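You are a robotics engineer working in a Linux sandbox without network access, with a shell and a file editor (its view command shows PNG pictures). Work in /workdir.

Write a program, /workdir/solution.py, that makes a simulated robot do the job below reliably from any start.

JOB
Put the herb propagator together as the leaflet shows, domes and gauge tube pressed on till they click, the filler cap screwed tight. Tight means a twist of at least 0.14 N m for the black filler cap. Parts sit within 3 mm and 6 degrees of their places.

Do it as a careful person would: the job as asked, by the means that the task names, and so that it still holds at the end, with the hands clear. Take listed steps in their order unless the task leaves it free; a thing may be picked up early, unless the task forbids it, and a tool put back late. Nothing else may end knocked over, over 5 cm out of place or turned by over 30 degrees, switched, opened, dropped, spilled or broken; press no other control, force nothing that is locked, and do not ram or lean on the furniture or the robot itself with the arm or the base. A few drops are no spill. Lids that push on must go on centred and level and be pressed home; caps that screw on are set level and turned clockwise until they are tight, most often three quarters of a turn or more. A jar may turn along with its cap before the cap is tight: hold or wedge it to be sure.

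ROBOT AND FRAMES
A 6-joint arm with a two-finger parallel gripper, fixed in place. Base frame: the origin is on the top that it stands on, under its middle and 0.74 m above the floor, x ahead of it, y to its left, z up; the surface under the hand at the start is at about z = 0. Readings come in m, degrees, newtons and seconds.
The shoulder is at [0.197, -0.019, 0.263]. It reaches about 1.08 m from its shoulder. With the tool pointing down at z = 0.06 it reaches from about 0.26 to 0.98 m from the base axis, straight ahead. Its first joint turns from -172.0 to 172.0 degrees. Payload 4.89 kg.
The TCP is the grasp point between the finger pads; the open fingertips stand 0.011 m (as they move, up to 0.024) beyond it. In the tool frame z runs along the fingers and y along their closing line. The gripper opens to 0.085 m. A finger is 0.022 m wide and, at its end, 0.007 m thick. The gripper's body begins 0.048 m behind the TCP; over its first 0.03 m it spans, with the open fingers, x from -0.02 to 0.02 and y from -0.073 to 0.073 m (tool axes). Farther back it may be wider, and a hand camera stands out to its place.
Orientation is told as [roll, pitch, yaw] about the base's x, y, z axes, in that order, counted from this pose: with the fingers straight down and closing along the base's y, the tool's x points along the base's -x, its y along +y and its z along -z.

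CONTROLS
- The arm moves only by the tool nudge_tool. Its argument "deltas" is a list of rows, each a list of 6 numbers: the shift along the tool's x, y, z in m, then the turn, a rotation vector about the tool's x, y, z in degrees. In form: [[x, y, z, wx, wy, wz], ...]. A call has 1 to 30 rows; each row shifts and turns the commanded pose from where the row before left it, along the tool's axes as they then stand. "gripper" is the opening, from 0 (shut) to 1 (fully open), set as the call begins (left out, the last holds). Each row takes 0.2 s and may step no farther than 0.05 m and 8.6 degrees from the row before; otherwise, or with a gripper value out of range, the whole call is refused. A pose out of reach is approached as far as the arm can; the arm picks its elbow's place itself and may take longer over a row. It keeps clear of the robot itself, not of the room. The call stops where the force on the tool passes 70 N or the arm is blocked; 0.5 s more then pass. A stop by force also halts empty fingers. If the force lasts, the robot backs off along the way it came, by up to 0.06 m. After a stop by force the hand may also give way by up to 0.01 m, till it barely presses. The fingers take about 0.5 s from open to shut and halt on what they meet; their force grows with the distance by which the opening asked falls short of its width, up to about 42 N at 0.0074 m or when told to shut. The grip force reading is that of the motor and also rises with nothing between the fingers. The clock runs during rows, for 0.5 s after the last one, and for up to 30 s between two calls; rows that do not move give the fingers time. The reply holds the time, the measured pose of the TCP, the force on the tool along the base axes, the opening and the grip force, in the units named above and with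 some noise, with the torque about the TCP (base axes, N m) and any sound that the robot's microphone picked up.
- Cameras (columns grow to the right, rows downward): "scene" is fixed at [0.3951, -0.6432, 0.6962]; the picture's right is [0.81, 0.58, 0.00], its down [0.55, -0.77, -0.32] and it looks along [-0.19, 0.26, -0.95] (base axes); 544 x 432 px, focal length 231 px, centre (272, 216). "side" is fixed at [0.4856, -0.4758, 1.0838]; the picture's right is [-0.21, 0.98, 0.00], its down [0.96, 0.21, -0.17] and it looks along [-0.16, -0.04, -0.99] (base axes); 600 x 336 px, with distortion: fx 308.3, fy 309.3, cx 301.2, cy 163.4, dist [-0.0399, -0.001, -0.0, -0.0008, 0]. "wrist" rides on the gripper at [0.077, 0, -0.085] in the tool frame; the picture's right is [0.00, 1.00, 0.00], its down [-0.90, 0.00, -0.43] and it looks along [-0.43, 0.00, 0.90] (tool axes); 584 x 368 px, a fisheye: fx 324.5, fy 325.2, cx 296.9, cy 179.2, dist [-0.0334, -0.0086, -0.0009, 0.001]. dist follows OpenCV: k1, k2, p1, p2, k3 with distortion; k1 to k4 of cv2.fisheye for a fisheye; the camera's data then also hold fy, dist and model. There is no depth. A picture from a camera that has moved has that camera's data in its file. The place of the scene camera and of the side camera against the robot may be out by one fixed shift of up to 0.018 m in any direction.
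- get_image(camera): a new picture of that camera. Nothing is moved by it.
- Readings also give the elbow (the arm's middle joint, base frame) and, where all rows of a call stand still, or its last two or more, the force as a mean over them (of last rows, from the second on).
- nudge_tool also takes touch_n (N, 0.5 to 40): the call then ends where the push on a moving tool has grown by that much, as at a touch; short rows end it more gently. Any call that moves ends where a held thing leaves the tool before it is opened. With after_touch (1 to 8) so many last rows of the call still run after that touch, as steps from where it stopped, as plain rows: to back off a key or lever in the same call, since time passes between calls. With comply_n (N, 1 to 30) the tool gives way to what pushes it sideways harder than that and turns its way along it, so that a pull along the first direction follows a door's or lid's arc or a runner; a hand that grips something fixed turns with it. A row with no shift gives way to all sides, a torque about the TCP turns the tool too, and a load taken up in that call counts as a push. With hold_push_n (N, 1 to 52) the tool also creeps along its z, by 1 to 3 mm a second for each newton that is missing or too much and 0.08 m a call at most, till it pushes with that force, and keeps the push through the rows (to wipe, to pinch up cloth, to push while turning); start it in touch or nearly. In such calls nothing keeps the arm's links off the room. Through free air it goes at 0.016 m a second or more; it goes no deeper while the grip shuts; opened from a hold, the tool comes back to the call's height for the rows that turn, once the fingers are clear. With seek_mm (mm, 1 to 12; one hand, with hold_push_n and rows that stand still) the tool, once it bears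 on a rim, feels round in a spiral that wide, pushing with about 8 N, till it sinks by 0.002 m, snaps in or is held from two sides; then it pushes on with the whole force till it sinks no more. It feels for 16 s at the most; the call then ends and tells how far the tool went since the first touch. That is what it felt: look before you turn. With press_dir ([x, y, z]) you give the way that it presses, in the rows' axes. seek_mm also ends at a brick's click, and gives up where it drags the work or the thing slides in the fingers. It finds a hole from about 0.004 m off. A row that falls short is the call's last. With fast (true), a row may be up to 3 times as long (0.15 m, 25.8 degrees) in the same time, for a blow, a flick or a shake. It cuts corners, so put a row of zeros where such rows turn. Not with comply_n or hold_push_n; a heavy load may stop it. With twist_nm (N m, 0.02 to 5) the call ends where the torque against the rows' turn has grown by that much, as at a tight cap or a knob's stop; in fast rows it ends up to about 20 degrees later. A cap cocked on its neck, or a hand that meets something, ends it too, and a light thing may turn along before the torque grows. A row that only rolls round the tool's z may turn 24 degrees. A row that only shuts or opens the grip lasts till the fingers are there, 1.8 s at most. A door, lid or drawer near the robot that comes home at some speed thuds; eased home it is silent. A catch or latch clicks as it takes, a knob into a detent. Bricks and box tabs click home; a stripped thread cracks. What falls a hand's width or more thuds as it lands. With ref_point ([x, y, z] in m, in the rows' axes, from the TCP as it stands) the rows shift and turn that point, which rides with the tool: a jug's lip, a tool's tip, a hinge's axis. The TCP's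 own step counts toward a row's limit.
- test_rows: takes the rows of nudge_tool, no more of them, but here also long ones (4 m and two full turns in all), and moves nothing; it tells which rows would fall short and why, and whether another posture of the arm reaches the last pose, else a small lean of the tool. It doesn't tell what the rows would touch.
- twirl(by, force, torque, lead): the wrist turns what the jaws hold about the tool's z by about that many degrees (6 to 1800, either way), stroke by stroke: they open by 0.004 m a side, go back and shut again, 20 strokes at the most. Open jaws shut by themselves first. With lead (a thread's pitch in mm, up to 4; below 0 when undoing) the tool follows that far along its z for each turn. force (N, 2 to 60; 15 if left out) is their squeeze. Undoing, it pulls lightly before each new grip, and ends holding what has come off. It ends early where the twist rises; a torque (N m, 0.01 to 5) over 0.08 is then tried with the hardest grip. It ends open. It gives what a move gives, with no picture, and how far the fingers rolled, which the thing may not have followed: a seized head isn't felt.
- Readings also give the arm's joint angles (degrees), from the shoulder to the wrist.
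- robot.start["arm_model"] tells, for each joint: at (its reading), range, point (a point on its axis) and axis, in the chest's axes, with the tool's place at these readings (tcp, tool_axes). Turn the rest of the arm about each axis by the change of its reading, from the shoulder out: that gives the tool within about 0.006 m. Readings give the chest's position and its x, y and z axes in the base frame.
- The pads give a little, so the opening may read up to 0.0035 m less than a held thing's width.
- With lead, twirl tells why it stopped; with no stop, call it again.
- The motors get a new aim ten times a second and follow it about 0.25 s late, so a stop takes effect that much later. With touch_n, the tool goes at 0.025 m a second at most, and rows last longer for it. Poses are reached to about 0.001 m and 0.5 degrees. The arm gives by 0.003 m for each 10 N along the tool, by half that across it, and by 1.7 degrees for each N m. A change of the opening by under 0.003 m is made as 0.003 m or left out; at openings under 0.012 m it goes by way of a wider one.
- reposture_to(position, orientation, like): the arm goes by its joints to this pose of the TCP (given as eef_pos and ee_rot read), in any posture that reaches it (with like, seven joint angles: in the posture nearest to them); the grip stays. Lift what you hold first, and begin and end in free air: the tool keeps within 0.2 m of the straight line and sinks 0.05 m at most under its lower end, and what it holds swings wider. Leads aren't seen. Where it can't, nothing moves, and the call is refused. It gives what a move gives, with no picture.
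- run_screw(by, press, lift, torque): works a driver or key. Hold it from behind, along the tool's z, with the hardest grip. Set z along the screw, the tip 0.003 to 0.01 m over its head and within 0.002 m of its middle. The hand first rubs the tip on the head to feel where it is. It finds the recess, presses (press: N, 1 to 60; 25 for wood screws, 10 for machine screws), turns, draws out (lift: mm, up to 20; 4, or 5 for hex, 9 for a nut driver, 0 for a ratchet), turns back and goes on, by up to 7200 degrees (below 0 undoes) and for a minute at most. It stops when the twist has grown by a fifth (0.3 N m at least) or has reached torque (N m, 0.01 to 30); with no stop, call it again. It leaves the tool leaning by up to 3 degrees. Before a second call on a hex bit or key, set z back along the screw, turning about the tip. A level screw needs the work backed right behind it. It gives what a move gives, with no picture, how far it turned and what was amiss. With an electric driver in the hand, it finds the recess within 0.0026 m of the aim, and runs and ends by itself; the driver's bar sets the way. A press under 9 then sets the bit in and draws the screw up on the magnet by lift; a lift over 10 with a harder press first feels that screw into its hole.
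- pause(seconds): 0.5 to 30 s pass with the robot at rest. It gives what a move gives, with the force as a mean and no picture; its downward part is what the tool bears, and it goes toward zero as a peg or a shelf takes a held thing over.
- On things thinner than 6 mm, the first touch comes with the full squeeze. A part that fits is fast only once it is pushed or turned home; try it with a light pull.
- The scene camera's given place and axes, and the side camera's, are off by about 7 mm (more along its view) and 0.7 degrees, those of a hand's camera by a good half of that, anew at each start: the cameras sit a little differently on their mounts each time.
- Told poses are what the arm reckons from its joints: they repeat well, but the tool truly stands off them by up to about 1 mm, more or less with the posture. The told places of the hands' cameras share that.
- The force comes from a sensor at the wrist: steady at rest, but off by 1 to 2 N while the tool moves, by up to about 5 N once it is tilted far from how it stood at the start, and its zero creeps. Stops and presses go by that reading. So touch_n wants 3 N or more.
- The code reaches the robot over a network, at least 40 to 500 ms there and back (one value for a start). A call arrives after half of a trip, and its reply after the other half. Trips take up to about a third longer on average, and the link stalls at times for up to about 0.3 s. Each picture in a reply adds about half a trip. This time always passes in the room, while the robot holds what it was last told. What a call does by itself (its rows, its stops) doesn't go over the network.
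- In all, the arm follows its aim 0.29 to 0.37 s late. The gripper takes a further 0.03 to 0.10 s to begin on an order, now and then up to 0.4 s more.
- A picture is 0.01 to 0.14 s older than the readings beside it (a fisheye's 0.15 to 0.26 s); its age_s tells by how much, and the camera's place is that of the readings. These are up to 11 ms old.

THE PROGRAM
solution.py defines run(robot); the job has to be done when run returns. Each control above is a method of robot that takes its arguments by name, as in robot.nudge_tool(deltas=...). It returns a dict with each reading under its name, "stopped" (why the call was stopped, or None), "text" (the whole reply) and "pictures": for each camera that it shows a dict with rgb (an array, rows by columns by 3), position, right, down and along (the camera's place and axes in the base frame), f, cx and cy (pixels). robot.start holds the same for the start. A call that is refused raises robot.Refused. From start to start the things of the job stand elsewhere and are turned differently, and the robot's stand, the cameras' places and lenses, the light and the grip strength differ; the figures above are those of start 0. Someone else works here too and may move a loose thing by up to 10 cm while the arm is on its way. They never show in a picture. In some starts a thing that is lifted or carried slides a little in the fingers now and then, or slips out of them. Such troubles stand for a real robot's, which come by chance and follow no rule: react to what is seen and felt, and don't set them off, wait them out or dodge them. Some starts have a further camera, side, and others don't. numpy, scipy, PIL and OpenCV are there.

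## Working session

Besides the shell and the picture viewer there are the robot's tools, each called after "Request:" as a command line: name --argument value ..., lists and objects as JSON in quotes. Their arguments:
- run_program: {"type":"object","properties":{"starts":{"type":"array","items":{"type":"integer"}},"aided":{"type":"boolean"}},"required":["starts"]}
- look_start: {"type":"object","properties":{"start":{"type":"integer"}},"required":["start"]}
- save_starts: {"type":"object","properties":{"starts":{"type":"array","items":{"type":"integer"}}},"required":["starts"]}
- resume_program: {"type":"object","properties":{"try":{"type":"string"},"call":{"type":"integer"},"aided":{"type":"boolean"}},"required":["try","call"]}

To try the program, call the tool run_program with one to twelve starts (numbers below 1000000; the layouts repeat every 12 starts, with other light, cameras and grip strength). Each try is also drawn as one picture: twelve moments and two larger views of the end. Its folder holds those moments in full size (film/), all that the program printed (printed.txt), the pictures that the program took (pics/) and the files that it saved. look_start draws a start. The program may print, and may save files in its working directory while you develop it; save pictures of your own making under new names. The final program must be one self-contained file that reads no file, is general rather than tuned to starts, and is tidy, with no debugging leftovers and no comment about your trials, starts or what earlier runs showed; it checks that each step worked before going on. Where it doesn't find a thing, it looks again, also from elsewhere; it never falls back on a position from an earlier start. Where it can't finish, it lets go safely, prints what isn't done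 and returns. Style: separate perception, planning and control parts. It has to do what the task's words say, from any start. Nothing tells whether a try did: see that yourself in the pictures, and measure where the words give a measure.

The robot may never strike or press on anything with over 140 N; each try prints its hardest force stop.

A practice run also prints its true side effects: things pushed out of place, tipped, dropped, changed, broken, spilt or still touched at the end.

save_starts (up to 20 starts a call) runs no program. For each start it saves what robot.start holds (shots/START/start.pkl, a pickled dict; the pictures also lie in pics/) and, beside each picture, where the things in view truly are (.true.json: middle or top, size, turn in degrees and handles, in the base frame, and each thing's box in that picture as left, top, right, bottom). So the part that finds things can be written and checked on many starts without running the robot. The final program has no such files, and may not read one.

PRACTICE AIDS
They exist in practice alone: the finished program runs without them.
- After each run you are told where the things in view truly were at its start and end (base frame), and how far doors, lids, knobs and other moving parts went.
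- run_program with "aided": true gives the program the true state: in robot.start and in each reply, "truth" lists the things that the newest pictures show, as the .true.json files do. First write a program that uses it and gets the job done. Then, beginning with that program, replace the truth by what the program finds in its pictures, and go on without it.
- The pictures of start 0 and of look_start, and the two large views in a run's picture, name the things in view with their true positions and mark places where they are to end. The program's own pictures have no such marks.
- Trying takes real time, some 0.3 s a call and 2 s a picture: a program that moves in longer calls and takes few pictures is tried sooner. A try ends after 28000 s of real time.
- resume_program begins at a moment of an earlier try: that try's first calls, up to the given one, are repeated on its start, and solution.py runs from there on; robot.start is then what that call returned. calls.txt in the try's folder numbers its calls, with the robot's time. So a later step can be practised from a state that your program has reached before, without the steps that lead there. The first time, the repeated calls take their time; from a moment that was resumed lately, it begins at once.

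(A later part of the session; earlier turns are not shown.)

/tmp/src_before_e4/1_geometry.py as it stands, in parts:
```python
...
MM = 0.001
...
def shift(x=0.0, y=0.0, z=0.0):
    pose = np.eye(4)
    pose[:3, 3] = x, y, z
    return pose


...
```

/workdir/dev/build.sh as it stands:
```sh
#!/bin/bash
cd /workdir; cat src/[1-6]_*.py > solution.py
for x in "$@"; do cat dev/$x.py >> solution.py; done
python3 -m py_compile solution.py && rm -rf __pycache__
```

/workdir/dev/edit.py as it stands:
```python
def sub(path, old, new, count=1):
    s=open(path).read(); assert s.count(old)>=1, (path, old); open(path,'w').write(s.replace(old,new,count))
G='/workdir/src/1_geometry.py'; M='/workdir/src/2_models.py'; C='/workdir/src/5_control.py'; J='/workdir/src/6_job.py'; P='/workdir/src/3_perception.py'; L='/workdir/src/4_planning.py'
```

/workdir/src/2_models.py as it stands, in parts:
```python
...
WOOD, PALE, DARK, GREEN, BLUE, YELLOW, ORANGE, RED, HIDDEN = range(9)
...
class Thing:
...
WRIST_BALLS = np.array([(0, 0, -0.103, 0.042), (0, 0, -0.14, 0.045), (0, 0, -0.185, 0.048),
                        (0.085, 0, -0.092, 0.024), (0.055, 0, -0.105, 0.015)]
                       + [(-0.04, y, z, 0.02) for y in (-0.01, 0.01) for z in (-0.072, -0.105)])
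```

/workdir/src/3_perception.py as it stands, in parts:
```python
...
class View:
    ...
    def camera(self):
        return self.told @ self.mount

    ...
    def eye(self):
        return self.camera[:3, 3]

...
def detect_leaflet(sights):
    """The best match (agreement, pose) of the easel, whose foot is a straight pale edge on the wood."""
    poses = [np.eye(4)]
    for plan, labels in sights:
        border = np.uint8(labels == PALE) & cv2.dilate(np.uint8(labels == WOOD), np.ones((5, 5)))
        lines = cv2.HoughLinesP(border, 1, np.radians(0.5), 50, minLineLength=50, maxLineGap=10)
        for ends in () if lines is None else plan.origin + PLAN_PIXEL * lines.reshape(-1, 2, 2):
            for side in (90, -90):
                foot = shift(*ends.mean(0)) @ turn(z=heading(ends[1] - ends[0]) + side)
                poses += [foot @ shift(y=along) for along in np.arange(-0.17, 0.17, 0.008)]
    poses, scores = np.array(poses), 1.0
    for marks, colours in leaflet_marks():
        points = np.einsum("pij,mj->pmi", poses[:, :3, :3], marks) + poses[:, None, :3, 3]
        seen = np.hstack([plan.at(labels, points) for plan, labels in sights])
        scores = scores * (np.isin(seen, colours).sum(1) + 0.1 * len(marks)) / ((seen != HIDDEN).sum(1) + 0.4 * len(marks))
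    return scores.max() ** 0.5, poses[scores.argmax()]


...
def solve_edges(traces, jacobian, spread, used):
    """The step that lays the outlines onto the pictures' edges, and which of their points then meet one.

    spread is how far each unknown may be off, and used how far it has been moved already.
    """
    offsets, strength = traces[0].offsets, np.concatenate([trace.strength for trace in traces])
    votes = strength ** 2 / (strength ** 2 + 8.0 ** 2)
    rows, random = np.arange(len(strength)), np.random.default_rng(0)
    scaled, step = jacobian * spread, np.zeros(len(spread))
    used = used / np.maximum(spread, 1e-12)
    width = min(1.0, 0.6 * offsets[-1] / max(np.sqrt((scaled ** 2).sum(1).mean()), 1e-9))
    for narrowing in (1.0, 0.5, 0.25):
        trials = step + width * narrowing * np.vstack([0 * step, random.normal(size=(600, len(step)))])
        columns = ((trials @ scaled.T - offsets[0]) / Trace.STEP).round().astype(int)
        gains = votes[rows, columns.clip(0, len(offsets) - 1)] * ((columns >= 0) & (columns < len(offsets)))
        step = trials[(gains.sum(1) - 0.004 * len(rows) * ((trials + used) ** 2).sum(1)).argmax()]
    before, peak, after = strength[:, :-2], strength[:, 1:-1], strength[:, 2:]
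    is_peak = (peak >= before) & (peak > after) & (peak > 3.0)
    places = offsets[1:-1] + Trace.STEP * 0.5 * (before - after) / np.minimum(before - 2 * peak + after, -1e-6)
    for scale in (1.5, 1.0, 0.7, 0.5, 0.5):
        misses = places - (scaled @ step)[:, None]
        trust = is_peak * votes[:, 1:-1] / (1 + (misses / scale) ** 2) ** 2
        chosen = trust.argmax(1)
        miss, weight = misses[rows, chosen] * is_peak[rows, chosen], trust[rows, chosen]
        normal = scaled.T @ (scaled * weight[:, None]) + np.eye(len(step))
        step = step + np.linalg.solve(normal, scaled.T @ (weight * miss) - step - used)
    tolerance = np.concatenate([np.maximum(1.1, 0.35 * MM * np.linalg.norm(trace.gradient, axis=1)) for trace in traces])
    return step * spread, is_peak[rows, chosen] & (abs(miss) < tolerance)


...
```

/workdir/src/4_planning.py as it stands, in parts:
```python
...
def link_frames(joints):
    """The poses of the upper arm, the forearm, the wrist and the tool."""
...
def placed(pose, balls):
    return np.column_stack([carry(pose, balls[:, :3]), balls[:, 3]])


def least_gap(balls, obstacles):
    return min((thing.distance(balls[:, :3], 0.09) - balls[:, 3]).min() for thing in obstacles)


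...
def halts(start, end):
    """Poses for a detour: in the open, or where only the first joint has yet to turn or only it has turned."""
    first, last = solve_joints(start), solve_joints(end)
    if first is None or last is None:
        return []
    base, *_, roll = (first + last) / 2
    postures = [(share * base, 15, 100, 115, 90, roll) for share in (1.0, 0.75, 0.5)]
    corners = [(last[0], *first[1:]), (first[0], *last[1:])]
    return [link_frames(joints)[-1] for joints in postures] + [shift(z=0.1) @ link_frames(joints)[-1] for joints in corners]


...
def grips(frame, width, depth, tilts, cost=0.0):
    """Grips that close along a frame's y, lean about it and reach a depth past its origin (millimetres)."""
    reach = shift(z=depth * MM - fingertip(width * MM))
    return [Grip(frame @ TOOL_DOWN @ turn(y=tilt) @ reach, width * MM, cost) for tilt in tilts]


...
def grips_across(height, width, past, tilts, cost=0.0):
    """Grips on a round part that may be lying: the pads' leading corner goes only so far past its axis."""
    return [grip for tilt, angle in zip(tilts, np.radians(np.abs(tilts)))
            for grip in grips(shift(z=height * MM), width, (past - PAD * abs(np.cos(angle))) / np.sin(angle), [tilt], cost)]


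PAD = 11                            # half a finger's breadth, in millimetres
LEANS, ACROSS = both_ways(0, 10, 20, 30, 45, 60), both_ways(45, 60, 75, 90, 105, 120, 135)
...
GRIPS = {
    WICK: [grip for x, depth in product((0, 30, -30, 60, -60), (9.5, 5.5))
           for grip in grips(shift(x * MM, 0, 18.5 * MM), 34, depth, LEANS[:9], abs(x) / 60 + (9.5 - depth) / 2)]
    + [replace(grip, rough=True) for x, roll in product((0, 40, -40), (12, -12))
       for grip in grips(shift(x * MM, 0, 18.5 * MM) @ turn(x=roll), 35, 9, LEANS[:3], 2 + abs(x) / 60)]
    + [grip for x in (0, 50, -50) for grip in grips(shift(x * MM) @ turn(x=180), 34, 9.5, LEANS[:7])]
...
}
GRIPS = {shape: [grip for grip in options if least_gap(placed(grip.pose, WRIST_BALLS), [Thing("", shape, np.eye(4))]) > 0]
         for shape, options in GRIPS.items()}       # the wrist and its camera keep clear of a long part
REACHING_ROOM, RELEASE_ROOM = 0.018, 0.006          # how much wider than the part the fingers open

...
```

```bash
cd /workdir && sed -n 261,530p src/6_job.py; cat dev/debug.py
```

```text
            stroke = plan_shove(self.site(part), self.scene.top)
            if stroke:
                self.shove(part, stroke)
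            elif not move_one_of(neighbours):
                raise Trouble("it cannot be gripped where it lies")

    def take(self, part, goal):
        """Takes a part in a grip that suits a goal, or else makes that easier; returns whether it is held."""
        for is_tight in (False, True):
            start = self.site(part, leaving=part in self.lodged, is_tight=is_tight)
            transfer = plan_transfer(start, goal)
            if transfer:
                self.grasp(start, *transfer)
                return True
            if self.restage(start, goal):
                return False
        self.make_room(part)
        return False

    def right_wick(self, wick):
        """Sets a fallen wick upright: from its side it is tipped over, from its felt it is turned end over end."""
        on_felt = lean(wick.pose) > 135
        poses = self.resting_places(wick, [turn(y=45) if on_felt else turn(x=50)])
        aslant = plan_righting(self.site(wick, pose, leaving=True) for pose in poses)
        if aslant is None:
            raise Trouble("there is no room to turn it over")
        if self.take(wick, aslant):
            self.set_down([aslant.pose])
            if on_felt:
                self.arm.send(swivel(self.arm.aim, self.arm.pose @ self.load.in_tool), touch_n=4 * TOUCH)
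            self.let_go()
            wick.pose = aslant.pose

    def fetch(self, step):
        for _ in range(4):
            self.find(step.part)
            if step.part.shape is WICK and lean(step.part.pose) > 45:
                self.right_wick(step.part)
            elif self.take(step.part, self.seat(step)):
                return
        raise Trouble("it does not come to lie where it can be gripped")

    def holds_load(self):
        return self.arm.holds(self.load.width)

    def tool_for(self, goal):
        """The tool's pose that puts the load at a goal, turned no further than need be."""
        shape, in_tool = self.load.thing.shape, self.load.in_tool
        return nearest_likeness(shape, goal, self.arm.pose @ in_tool) @ inverse(in_tool)

    def carry_to(self, site, height):
        """Carries the load to a height over a site; returns whether there was a way."""
        for _ in range(3):
            hold = replace(site, margin=0.0).hold(self.load.grip)
            if hold is None:
                break
            if self.travel(shift(z=height) @ hold[1], onward=[hold[1]]):
                return True
            self.shunned.append(hold[1])
        return False

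    def measure_load(self, view):
        """Finds how the load sits in the fingers now, unless they hide it."""
        if not self.holds_load():
            raise Trouble("it slipped out of the fingers")
        between_fingers = shift(*self.arm.pose[:3, 3]) @ turn(z=heading(self.arm.pose[:3, 1]) - 90)
        self.scene.settle([view], [self.load.thing], HELD, between_fingers)
        self.load.in_tool = inverse(self.arm.pose) @ self.load.thing.pose
        view.cover(self.load.thing)

    def height_over(self, goal):
        return (self.arm.pose @ self.load.in_tool)[2, 3] - goal[2, 3]

    def lower(self, goal):
        """Sinks gently till the load bears on something."""
        height = self.height_over(goal)
        touched = self.arm.feel(shift(z=-height - 0.008) @ self.arm.aim, max(height / 30, 0.0004), LIGHT_TOUCH)
        if not self.holds_load():
            raise Trouble("it slipped out of the fingers")
        if not touched:
            raise Trouble("it met nothing to bear on")

    def let_go(self):
        load, self.load = self.load, None
        load.thing.pose = self.arm.pose @ load.in_tool
        self.arm.set_fingers(load.width + RELEASE_ROOM + 0.001)
        self.arm.move(standing_back(self.arm.aim))

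    def resting_places(self, part, attitudes=None):
        attitudes = attitudes or [np.eye(4), *part.shape.rests]
        return resting_places(part, attitudes, self.scene.top, self.scene.others(part))

    def set_down(self, poses):
        """Lowers the load onto the top, in the first of these poses that can be reached."""
        for pose in poses:
            if self.carry_to(self.site(self.load.thing, pose, leaving=True), 0.03):
                self.fallen.add(self.load.thing)
                return self.lower(pose)
        raise Trouble("there is no place to put it down")

    def put_down(self, poses):
        self.set_down(poses)
        self.let_go()

    # ---- putting together

    def aim_at_seat(self, step, views):
        """Adds a view of the load and its seat, and sets the one over the other; returns whether that took little."""
        views.append(self.look())
        self.measure_load(views[-1])
        before, rating = step.goal, self.scene.follow_assembly(views[:1] + views[1:][-1:], step.base)
        if rating < LEAST_SUPPORT or separation(before, step.goal)[0] > 0.008:
            self.find_assembly()
            raise Trouble("the trough is no longer where it was")
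        tool = self.tool_for(shift(z=self.height_over(step.goal)) @ step.goal)
        if robot_gap([tool, self.tool_for(step.goal)], self.load.width, self.obstacles()) < -0.001:
            raise Trouble("it has slid too far in the fingers")
        distance, angle = separation(self.arm.pose, tool)
        self.arm.adjust(tool)
        return distance < 0.002 and angle < 1.5

    def line_up(self, step):
        """Brings the load to just above its seat."""
        if not self.carry_to(self.seat(step), step.clear):
            raise Trouble("it cannot be brought to its seat in this grip")
        views = []
        self.aim_at_seat(step, views)
        if self.arm.feel(shift(z=step.near - self.height_over(step.goal)) @ self.arm.aim):
            raise Trouble("it met something above its seat")
        if not any(self.aim_at_seat(step, views) for _ in range(3)):
            raise Trouble("it does not hold still over its seat")

    def set_in(self, step):
        """Lowers the load onto its seat, feeling for it if it bears on a rim, and presses what has to click."""
        def is_aloft():
            heights.append(self.height_over(step.goal))
            has_sunk = heights[-1] < min(step.slack + 0.002, max(heights) - 0.0022)
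            return self.arm.clicks == clicks and heights[-1] > step.slack and not has_sunk

        clicks, centred, heights = self.arm.clicks, self.arm.pose, []
        self.lower(step.goal)
        for offset in offsets_round(centred):
            if is_aloft():
                self.arm.move(shift(z=0.003) @ self.arm.aim)
                self.arm.adjust(shift(*offset, self.arm.pose[2, 3] - centred[2, 3]) @ centred)
                self.lower(step.goal)
        if is_aloft():
            self.arm.press(10, seek_mm=4)
        if is_aloft():
            raise Trouble("it does not go into its seat")
        if step.fastening == "click":
            for force in (20, 26, 32):
                if self.arm.clicks == clicks:
                    self.arm.press(force)
            if self.arm.clicks == clicks:
                raise Trouble("it does not click")
            self.fastened.add(step.part)

    def is_seated(self, step, view):
        self.scene.follow_assembly([view], step.base)
        seat = step.part.pose = nearest_likeness(step.part.shape, step.goal, step.part.pose)
        if step.fastening == "click":
            return True
        support = self.scene.settle([view], [step.part], STANDING)
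        return support > LEAST_SUPPORT and separation(seat, step.part.pose)[0] < 0.0025

    def check_seated(self, step):
        """Looks whether the part that was just let go sits in its place, if in doubt also from elsewhere."""
        views = chain([self.look()], self.views_of(step.part, CLOSE, CLOSE))
        if not any(self.is_seated(step, view) for view in views):
            raise Trouble("it does not sit in its place")

    def screw_tight(self, cap):
        """Turns the cap clockwise till it holds the torque twice. One that jams early is undone again."""
        grip = GRIPS[CAP][0]
        hold = self.site(cap).hold(grip)
        if hold is None:
            raise Trouble("it cannot be reached from straight above")
        self.reach_round(cap, hold[1], grip.width + REACHING_ROOM)
        total, stops = 0.0, 0
        for _ in range(6):
            rolled, met = self.arm.twirl(720, CAP_TORQUE)
            total, stops = total + rolled, met * (stops + 1)
            if stops >= 2 and rolled < 30:
                break
        is_tight = stops >= 2 and total > 200
        if is_tight:
            self.fastened.add(cap)
            cap.pose = shift(z=-0.0043) @ cap.pose
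        else:
            self.arm.twirl(-min(total + 180, 900), 3 * CAP_TORQUE)
            self.arm.set_fingers(grip.width + REACHING_ROOM)
        self.arm.move(standing_back(self.arm.aim))
        if not is_tight:
            raise Trouble("it does not screw tight")

    def fit(self, step):
        if self.load is None:
            self.fetch(step)
        self.line_up(step)
        self.set_in(step)
        self.lodged.add(step.part)
        self.let_go()
        self.check_seated(step)
        if step.fastening == "screw":
            self.screw_tight(step.part)

    def recover(self, step, keep):
        """Gets the hand clear after a trouble; a load is put down unless it is to be kept."""
        part = self.load.thing if self.load else step.part
        if self.load and not self.holds_load():
            last, self.load = carry(self.arm.pose @ self.load.in_tool, part.shape.middle), None
            part.pose = part.shape.resting(np.eye(4), *last[:2])
            self.fallen.add(part)
            if part is step.part and np.linalg.norm(last[:2] - step.goal[:2, 3]) < 0.02:
                part.pose = step.goal
                self.lodged.add(part)
        if self.load is None:
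            if self.arm.aim[2, 3] < 0.17:
                self.arm.withdraw(standing_back(self.arm.aim))
            return
        if separation(self.arm.pose, self.load.taken_at)[0] < 0.001:
            self.shunned.append(self.load.taken_at)
            return self.let_go()
        self.arm.withdraw(shift(z=max(0.0, step.clear - self.height_over(step.goal))) @ self.arm.aim)
        self.load.in_tool = self.load.as_taken
        part.pose = self.arm.pose @ self.load.in_tool
        if not keep or part is not step.part:
            self.put_down(self.resting_places(part))

    def install(self, step):
        """Carries out one step, and tries it again after a trouble."""
        for attempt in range(ATTEMPTS):
            try:
                if attempt:
                    self.recover(step, keep=attempt % 2)
                if step.part not in self.fastened:
                    self.fit(step)
                self.scene.assembly[step.part] = step.base
                return
            except self.troubles as trouble:
                print(f"{step.part.name}: {trouble}")
        raise Trouble(f"the {step.part.name} could not be fitted")

    def give_up(self, step):
        """Leaves the load on the top, or else on whatever is under it."""
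        with suppress(*self.troubles):
            self.recover(step, keep=False)
        with suppress(*self.troubles):
            if self.load:
                self.arm.feel(shift(z=-self.height_over(np.eye(4)) - 0.02) @ self.arm.aim)
                self.let_go()

    def run(self):
        left = list(self.steps)
        try:
            self.survey()
            while left:
                self.install(left[0])
                left.pop(0)
            print("The propagator is put together.")
        except self.troubles as trouble:
            self.give_up(left[0])
            print(f"Stopped: {trouble}. Not done: {', '.join(step.part.name for step in left)}.")


def run(robot):
    Job(robot).run()


# ---- debugging
import pickle, time, traceback
np.set_printoptions(precision=2, suppress=True, linewidth=200)
def fmt(p):
    return 'None' if p is None else '(%.1f %.1f %.1f | h%.1f lean%.1f)' % (*(p[:3, 3] * 1000), heading(p[:3, 0]), min(lean(p), 180 - lean(p)))
def dd(a, b): return difference(a, b) * [1e3, 1e3, 1e3, 1, 1, 1]
LOG = open('log.txt', 'w'); DBG = {'n': 0, 'truth': [], 'calls': 0}; T0 = time.time()
def log(*a): print(*a, file=LOG, flush=True)
_print = print
def print(*a, **k):
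    _print(*a, **k)
    if 'file' not in k: _print('!!!', *a, file=LOG, flush=True)
def wrap(owner, name):
    def deco(f):
        old = getattr(owner, name); setattr(owner, name, lambda *a, **k: f(old, *a, **k))
    return deco
KEY = {TROUGH: 'trough', DECK: 'deck', WICK: 'wick', FLOAT: 'float', TUBE: 'tube', CAP: 'cap', DOME: 'dome', POTS[ORANGE]: 'orange', POTS[YELLOW]: 'yellow', POTS[BLUE]: 'blue'}
SHAPES = {**{v: k for k, v in KEY.items()}, 'leaflet': LEAFLET, 'stand': STAND[0].shape, 'pole': STAND[1].shape, 'wall': WALL}
def err(thing):
    c = [t for t in DBG['truth'] if KEY.get(thing.shape, '?') in t['name']]
    if not c or thing.pose is None: return ''
    t = min(c, key=lambda t: np.linalg.norm(thing.middle - t['centre']))
    return 'err[%.1f %.1f %.1f] tilt%s' % (*(thing.middle - t['centre']) * 1000, t['tilt'])
@wrap(Job, 'look')
def _(old, self):
    if self.load: self.load.thing.pose = self.arm.pose @ self.load.in_tool
    r = self.arm.robot.get_image(camera='wrist'); pic = r['pictures']['wrist']; DBG['truth'] = r.get('truth', [])
    DBG['n'] += 1; names = {v: k for k, v in SHAPES.items()}
    d = {'pic': {**pic, 'rgb': None}, 'png': cv2.imencode('.png', pic['rgb'][:, :, ::-1])[1], 'tool': self.arm.pose, 'width': self.arm.width, 'mount': self.scene.mount, 'truth': DBG['truth'],
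         'things': [(t.name, names[t.shape], t.pose, t in self.scene.assembly) for t in self.scene.things], 'load': self.load and (self.load.thing.name, self.load.in_tool)}
    pickle.dump(d, open('v%03d.pkl' % DBG['n'], 'wb'))
    log('  look', DBG['n'], fmt(self.arm.pose), 'call', DBG['calls'], 't%.0f' % self.arm.reply['t'], 'real%.0f' % (time.time() - T0)); DBG['calls'] += 1
    if self.load and DBG['truth'] and DBG['grasped'] is not None:
        th = Thing('', self.load.thing.shape, self.arm.pose @ DBG['grasped']); c = [t for t in DBG['truth'] if KEY[th.shape] in t['name']]
        if c:
            t = min(c, key=lambda t: np.linalg.norm(th.middle - t['centre']))
            log('    INHAND', self.load.thing.name, 'moved(tool)', ((t['centre'] - th.middle) @ self.arm.pose[:3, :3] * 1000).round(1), 'tilt %d vs %.0f' % (t['tilt'], lean(th.pose)), 'w%.1f' % (1000 * self.arm.width))
    return View(pic, self.scene.mount, self.arm.width)
@wrap(Arm, 'note')
def _(old, self, reply):
    old(self, reply); DBG['calls'] += reply is not self.robot.start
    if reply.get('stopped') or reply.get('heard'): log('    stop:', str(reply.get('stopped')).replace('stopped in ', '').replace('the force on the tool changed', 'touch')[:45], '| heard', reply.get('heard'), fmt(self.pose), reply['contact_force'], 'w%.1f' % (1000 * self.width))
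@wrap(Scene, 'fit')
def _(old, self, *a):
    r = old(self, *a); DBG['fits'].append('%.2f' % r); return r
@wrap(Scene, 'settle')
def _(old, self, view, things, guesses, tool=None):
    DBG['fits'] = []; before = things[0].pose; r = old(self, view, things, guesses, tool)
    f = shift(*carry(before, things[0].shape.middle)); d = dd(f, things[0].pose @ inverse(before) @ f)
    log('    fit', things[0].name.replace(' of the', ''), len(things), '/'.join(DBG['fits']), '>%.2f' % r, ' '.join('%.1f' % x for x in (d if tool is not None or guesses is ASKEW else d[[0, 1, 5]])), err(things[0])); return r
@wrap(Scene, 'search')
def _(old, self, views, part, attitudes, reach=np.inf):
    t = time.time(); r = old(self, views, part, attitudes, reach)
    log('    search', part.name, '%.2f' % r[0], fmt(r[1]), err(Thing('', part.shape, r[1])), '%.1fs' % (time.time() - t)); return r
@wrap(Scene, 'calibrate')
def _(old, self, *a):
    r = old(self, *a); log('  calibrate %.2f' % r, dd(np.eye(4), self.mount), fmt(a[2].pose), err(a[2])); return r
@wrap(Job, 'grasp')
def _(old, self, site, grip, tool):
    part = site.part; DBG['grasped'] = None; log('  grasp', part.name, GRIPS[part.shape].index(grip), fmt(tool), 'gap%.1f' % (1000 * site.gap(tool, grip.width))); old(self, site, grip, tool); log('    width %.1f' % (1000 * self.arm.width)); DBG['grasped'] = self.load.in_tool
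@wrap(Job, 'lower')
def _(old, self, goal):
    old(self, goal); log('    bears at %.1f' % (1000 * self.height_over(goal)))
@wrap(Arm, 'press')
def _(old, self, force, **k):
    p = self.pose; old(self, force, **k); log('    press', force, k, ((self.pose - p)[:3, 3] * 1000), self.reply.get('mean force'))
@wrap(Arm, 'twirl')
def _(old, self, *a):
    r = old(self, *a); log('    twirl', r, fmt(self.pose)); return r
@wrap(Job, 'install')
def _(old, self, step):
    log('==', step.part.name, 'call', DBG['calls']); old(self, step)
@wrap(Arm, 'allows')
def _(old, self, poses):
    r = old(self, poses); DBG['calls'] += 1
    if not r: log('    NOT ALLOWED', fmt(poses[-1]))
    return r
@wrap(Scene, 'search_askew')
def _(old, self, views, part, reach):
    t = time.time(); r = old(self, views, part, reach)
    log('    askew', part.name, len(views), '%.2f' % r[0], fmt(r[1]), err(Thing('', part.shape, r[1])), '%.1fs' % (time.time() - t)); return r
_plan_shove = plan_shove
def plan_shove(*a):
    t = time.time(); r = _plan_shove(*a); log('!!! SHOVE', r and (fmt(r[0]), fmt(r[1])), '%.1fs' % (time.time() - t)); return r
```

```bash
cd /workdir && dev/build.sh && awk 'length>120 {print FILENAME": "FNR": "length}' src/*.py; cat dev/dry.py | head -120
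```

```text
src/3_perception.py: 335: 123
src/3_perception.py: 460: 121
src/4_planning.py: 180: 124
src/4_planning.py: 230: 124
src/4_planning.py: 260: 122
# dry.py first last [v] : the job's logic on a kinematic stand-in, over jittered layouts
import sys; exec(open('/workdir/dev/lib.py').read())
def foot(t): return cv2.convexHull(np.float32(carry(t.pose,t.shape.corners)[:,:2]))
def fgap(a,b):
    A,B=foot(a),foot(b)
    if cv2.intersectConvexConvex(A,B)[0]>0: return -0.005 if b is STAND[0] and cv2.intersectConvexConvex(A,B)[0]<2e-4 else -1
    return -max(max(cv2.pointPolygonTest(B,tuple(map(float,p[0])),True) for p in A),max(cv2.pointPolygonTest(A,tuple(map(float,p[0])),True) for p in B))
TABLES={0:(-.25,.6,-1.3,.13),2:(-.35,.47,-.3,1.2),1:(-.3,1.2,-.72,.12),4:(-.3,1.2,-.6,.25),6:(-.3,1.2,-.72,.12),8:(-.4,.62,-1.3,.13)}
def make(seed):
    rng=np.random.default_rng(seed); l=seed%12; sc,steps=layout(l); T={t.name:t for t in sc.things}; box=TABLES.get(l,TABLES[0])
    done=[T['leaflet']]; order=[T['trough'],T['pot deck'],T['wick bar']]; order+=[s.part for s in steps if s.part not in order]
    for t in order:
        p0=t.pose; c=shift(*t.middle[:2])
        for k in range(3000):
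            big=t.shape in (TROUGH,DECK); s=(0.035 if big else 0.06)*(1+k/300)
            a=(rng.normal()*6 if rng.random()<.5 else rng.uniform(-80,80)) if t.shape is TROUGH else rng.normal()*8+180*(rng.random()<.15) if big else rng.uniform(0,360)
            t.pose=shift(*rng.normal(size=2)*s)@c@turn(z=a)@inverse(c)@p0; f=foot(t)[:,0]
            if not(0.21<np.linalg.norm(t.middle[:2])<1.035 and f[:,0].min()>box[0] and f[:,0].max()<box[1]-.03 and f[:,1].min()>box[2] and f[:,1].max()<box[3]-.03): continue
            if t.shape is TROUGH and not .48<np.linalg.norm(t.middle[:2]-FIRST_JOINT[:2])<.73: continue
            if abs(heading(t.middle-FIRST_JOINT))>127 or T['wall'].distance(t.middle[None],1)[0]<0.16: continue
            if fgap(t,STAND[0])>-0.008 and all(fgap(t,o)>0.019 for o in done): break
        else: raise RuntimeError
        done.append(t)
    return sc,steps,box
class Robot:
    class Refused(Exception): pass
    def __init__(s,pose): s.p,s.w,s.rows=pose,.085,0; s.start=s.reply()
    def reply(s): return dict(eef_pos=list(s.p[:3,3]),ee_rot=list(Rotation.from_matrix((s.p@TOOL_DOWN)[:3,:3]).as_euler('xyz',degrees=True)),width=s.w,finger_force=20,stopped=None,text='')
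    def nudge_tool(s,deltas,gripper=None,**k):
        assert 1<=len(deltas)<=30
        for r in deltas:
            assert np.linalg.norm(r[:3])<=.05 and np.linalg.norm(r[3:])<=8.6,r
            s.p=s.p@displacement(r); s.rows+=1
        if gripper is not None: s.w=gripper*.085
        return s.reply()
    def test_rows(s,deltas): return {'text':''}
class Blank:
    def __init__(s,tool): s.eye=camera_place(tool)
    def shows(s,p): return np.zeros(len(p),bool)
    def cover(s,t): pass
LOG=[]
Job.look=lambda s:(s.load and setattr(s.load.thing,'pose',s.arm.pose@s.load.in_tool),Blank(s.arm.pose))[1]
Scene.search=lambda s,v,part,*a:(0.9,TRUE.get(part) if part.pose is None else part.pose); Scene.search_askew=lambda *a:(0.0,None); Scene.settle=lambda *a:0.9
Job.find_mouth=lambda s,c:None
def _shut(s,w): s.robot.w=w; s.note(s.robot.reply())
Arm.shut=_shut
def _press(s,*a,**k): s.clicks+=1
Arm.press=_press; Arm.twirl=lambda s,*a:(TW.append(1),(540,True) if len(TW)%2 else (5,True))[1]; TW=[]
Job.lower=lambda s,goal:s.arm.move(shift(z=-s.height_over(goal))@s.arm.aim)
def _bare(s,points):
    ok=(points[:,0]>s.box[0])&(points[:,0]<s.box[1])&(points[:,1]>s.box[2])&(points[:,1]<s.box[3])
    p=points*(1,1,0)+(0,0,.004); return (ok&(np.min([t.distance(p) for t in s.scene.others() if t is not s.job.now],0)>0.002)).mean()
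Top.bareness_under=_bare
def wrap(name,f):
    old=getattr(Job,name); setattr(Job,name,lambda s,*a,**k:(f(s,*a),old(s,*a,**k))[1])
wrap('shove',lambda s,p,st:LOG.append('SHOVE '+p.name)); wrap('put_down',lambda s,p:LOG.append('via '+s.load.thing.name)); wrap('install',lambda s,st:setattr(s,'now',st.part))
def _survey(s):
    assert len(s.look_round(s.trough.middle))==4 and len(s.look_round(s.trough.middle,.17))>=0
    s.scene.assembly[s.trough]=None
    for t in s.scene.others(*STAND):
        if t.shape is not WALL: s.scene.top.extend(t)
Job.survey=_survey; ATTEMPTS=4; TRUE={}
def dry(seed):
    sc,steps,box=make(seed); T={t.name:t for t in sc.things}; m=T['trough'].middle
    job=Job(Robot(shift(*handy(m)[:2],.37)@turn(z=heading(m))@TOOL_DOWN))
    for t in job.scene.things[2:]: t.pose=TRUE[t]=T[t.name].pose
    job.scene.things+=[T['leaflet'],T['wall']]; top=job.scene.top; top.box,top.scene,top.job=box,job.scene,job; job.now=None
    LOG.clear(); TW.clear(); job.run(); return job
_print=print
def print(*a): LOG.append(' '.join(map(str,a)))
if __name__=='__main__':
    for seed in (range(int(sys.argv[1]),int(sys.argv[2])) if ',' not in sys.argv[1] else map(int,sys.argv[1].strip(',').split(','))):
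        t=time.time()
        try: job=dry(seed)
        except (RuntimeError,AssertionError) as e: _print(seed,'SKIP',repr(e)); continue
        ok='put together' in LOG[-1]; out=[x.replace('dome of the ','d-').split('. Not done')[0] for x in LOG[:-1 if ok else None]]; out=[x for i,x in enumerate(out) if x not in out[:i]]
        where='' if ok else fmt(TRUE[job.now])
        _print(seed,'L%d'%(seed%12),'OK' if ok else 'FAIL','%.0fs'%(time.time()-t),where,'; '.join(out),flush=True)
```

```bash
cd /workdir && PYTHONPATH=dev python3 - <<'E'
from edit import *
sub(P,"""        scores = scores * (np.isin(seen, colours).sum(1) + 0.1 * len(marks)) / ((seen != HIDDEN).sum(1) + 0.4 * len(marks))
""","""        right, shown = np.isin(seen, colours).sum(1), (seen != HIDDEN).sum(1)
        scores = scores * (right + 0.1 * len(marks)) / (shown + 0.4 * len(marks))
""")
sub(P,"""    tolerance = np.concatenate([np.maximum(1.1, 0.35 * MM * np.linalg.norm(trace.gradient, axis=1)) for trace in traces])
""","""    gradient = np.concatenate([trace.gradient for trace in traces])
    tolerance = np.maximum(1.1, 0.35 * MM * np.linalg.norm(gradient, axis=1))
""")
sub(L,"""    return [link_frames(joints)[-1] for joints in postures] + [shift(z=0.1) @ link_frames(joints)[-1] for joints in corners]
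""","""    return ([link_frames(joints)[-1] for joints in postures]
            + [shift(z=0.1) @ link_frames(joints)[-1] for joints in corners])
""")
sub(L,"""    return [grip for tilt, angle in zip(tilts, np.radians(np.abs(tilts)))
            for grip in grips(shift(z=height * MM), width, (past - PAD * abs(np.cos(angle))) / np.sin(angle), [tilt], cost)]
""","""    depths = [(past - PAD * abs(np.cos(angle))) / np.sin(angle) for angle in np.radians(np.abs(tilts))]
    return [grip for tilt, depth in zip(tilts, depths)
            for grip in grips(shift(z=height * MM), width, depth, [tilt], cost)]
""")
sub(L,"""GRIPS = {shape: [grip for grip in options if least_gap(placed(grip.pose, WRIST_BALLS), [Thing("", shape, np.eye(4))]) > 0]
         for shape, options in GRIPS.items()}       # the wrist and its camera keep clear of a long part
""","""GRIPS = {shape: [grip for grip in options if spares_wrist(shape, grip)] for shape, options in GRIPS.items()}
""")
sub(L,"""PAD = 11    ""","""def spares_wrist(shape, grip):
    \"\"\"Whether a part in this grip keeps clear of the wrist and its camera.\"\"\"
    return least_gap(placed(grip.pose, WRIST_BALLS), [Thing("", shape, np.eye(4))]) > 0


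PAD = 11    """)
E
dev/build.sh debug && awk 'length>120 {print FILENAME": "FNR": "length}' src/*.py; (OMP_NUM_THREADS=1 nohup python3 dev/dry.py 0 36 > /tmp/dry0.txt 2>&1 &) ; sleep 1
```

```text
(no output)
```

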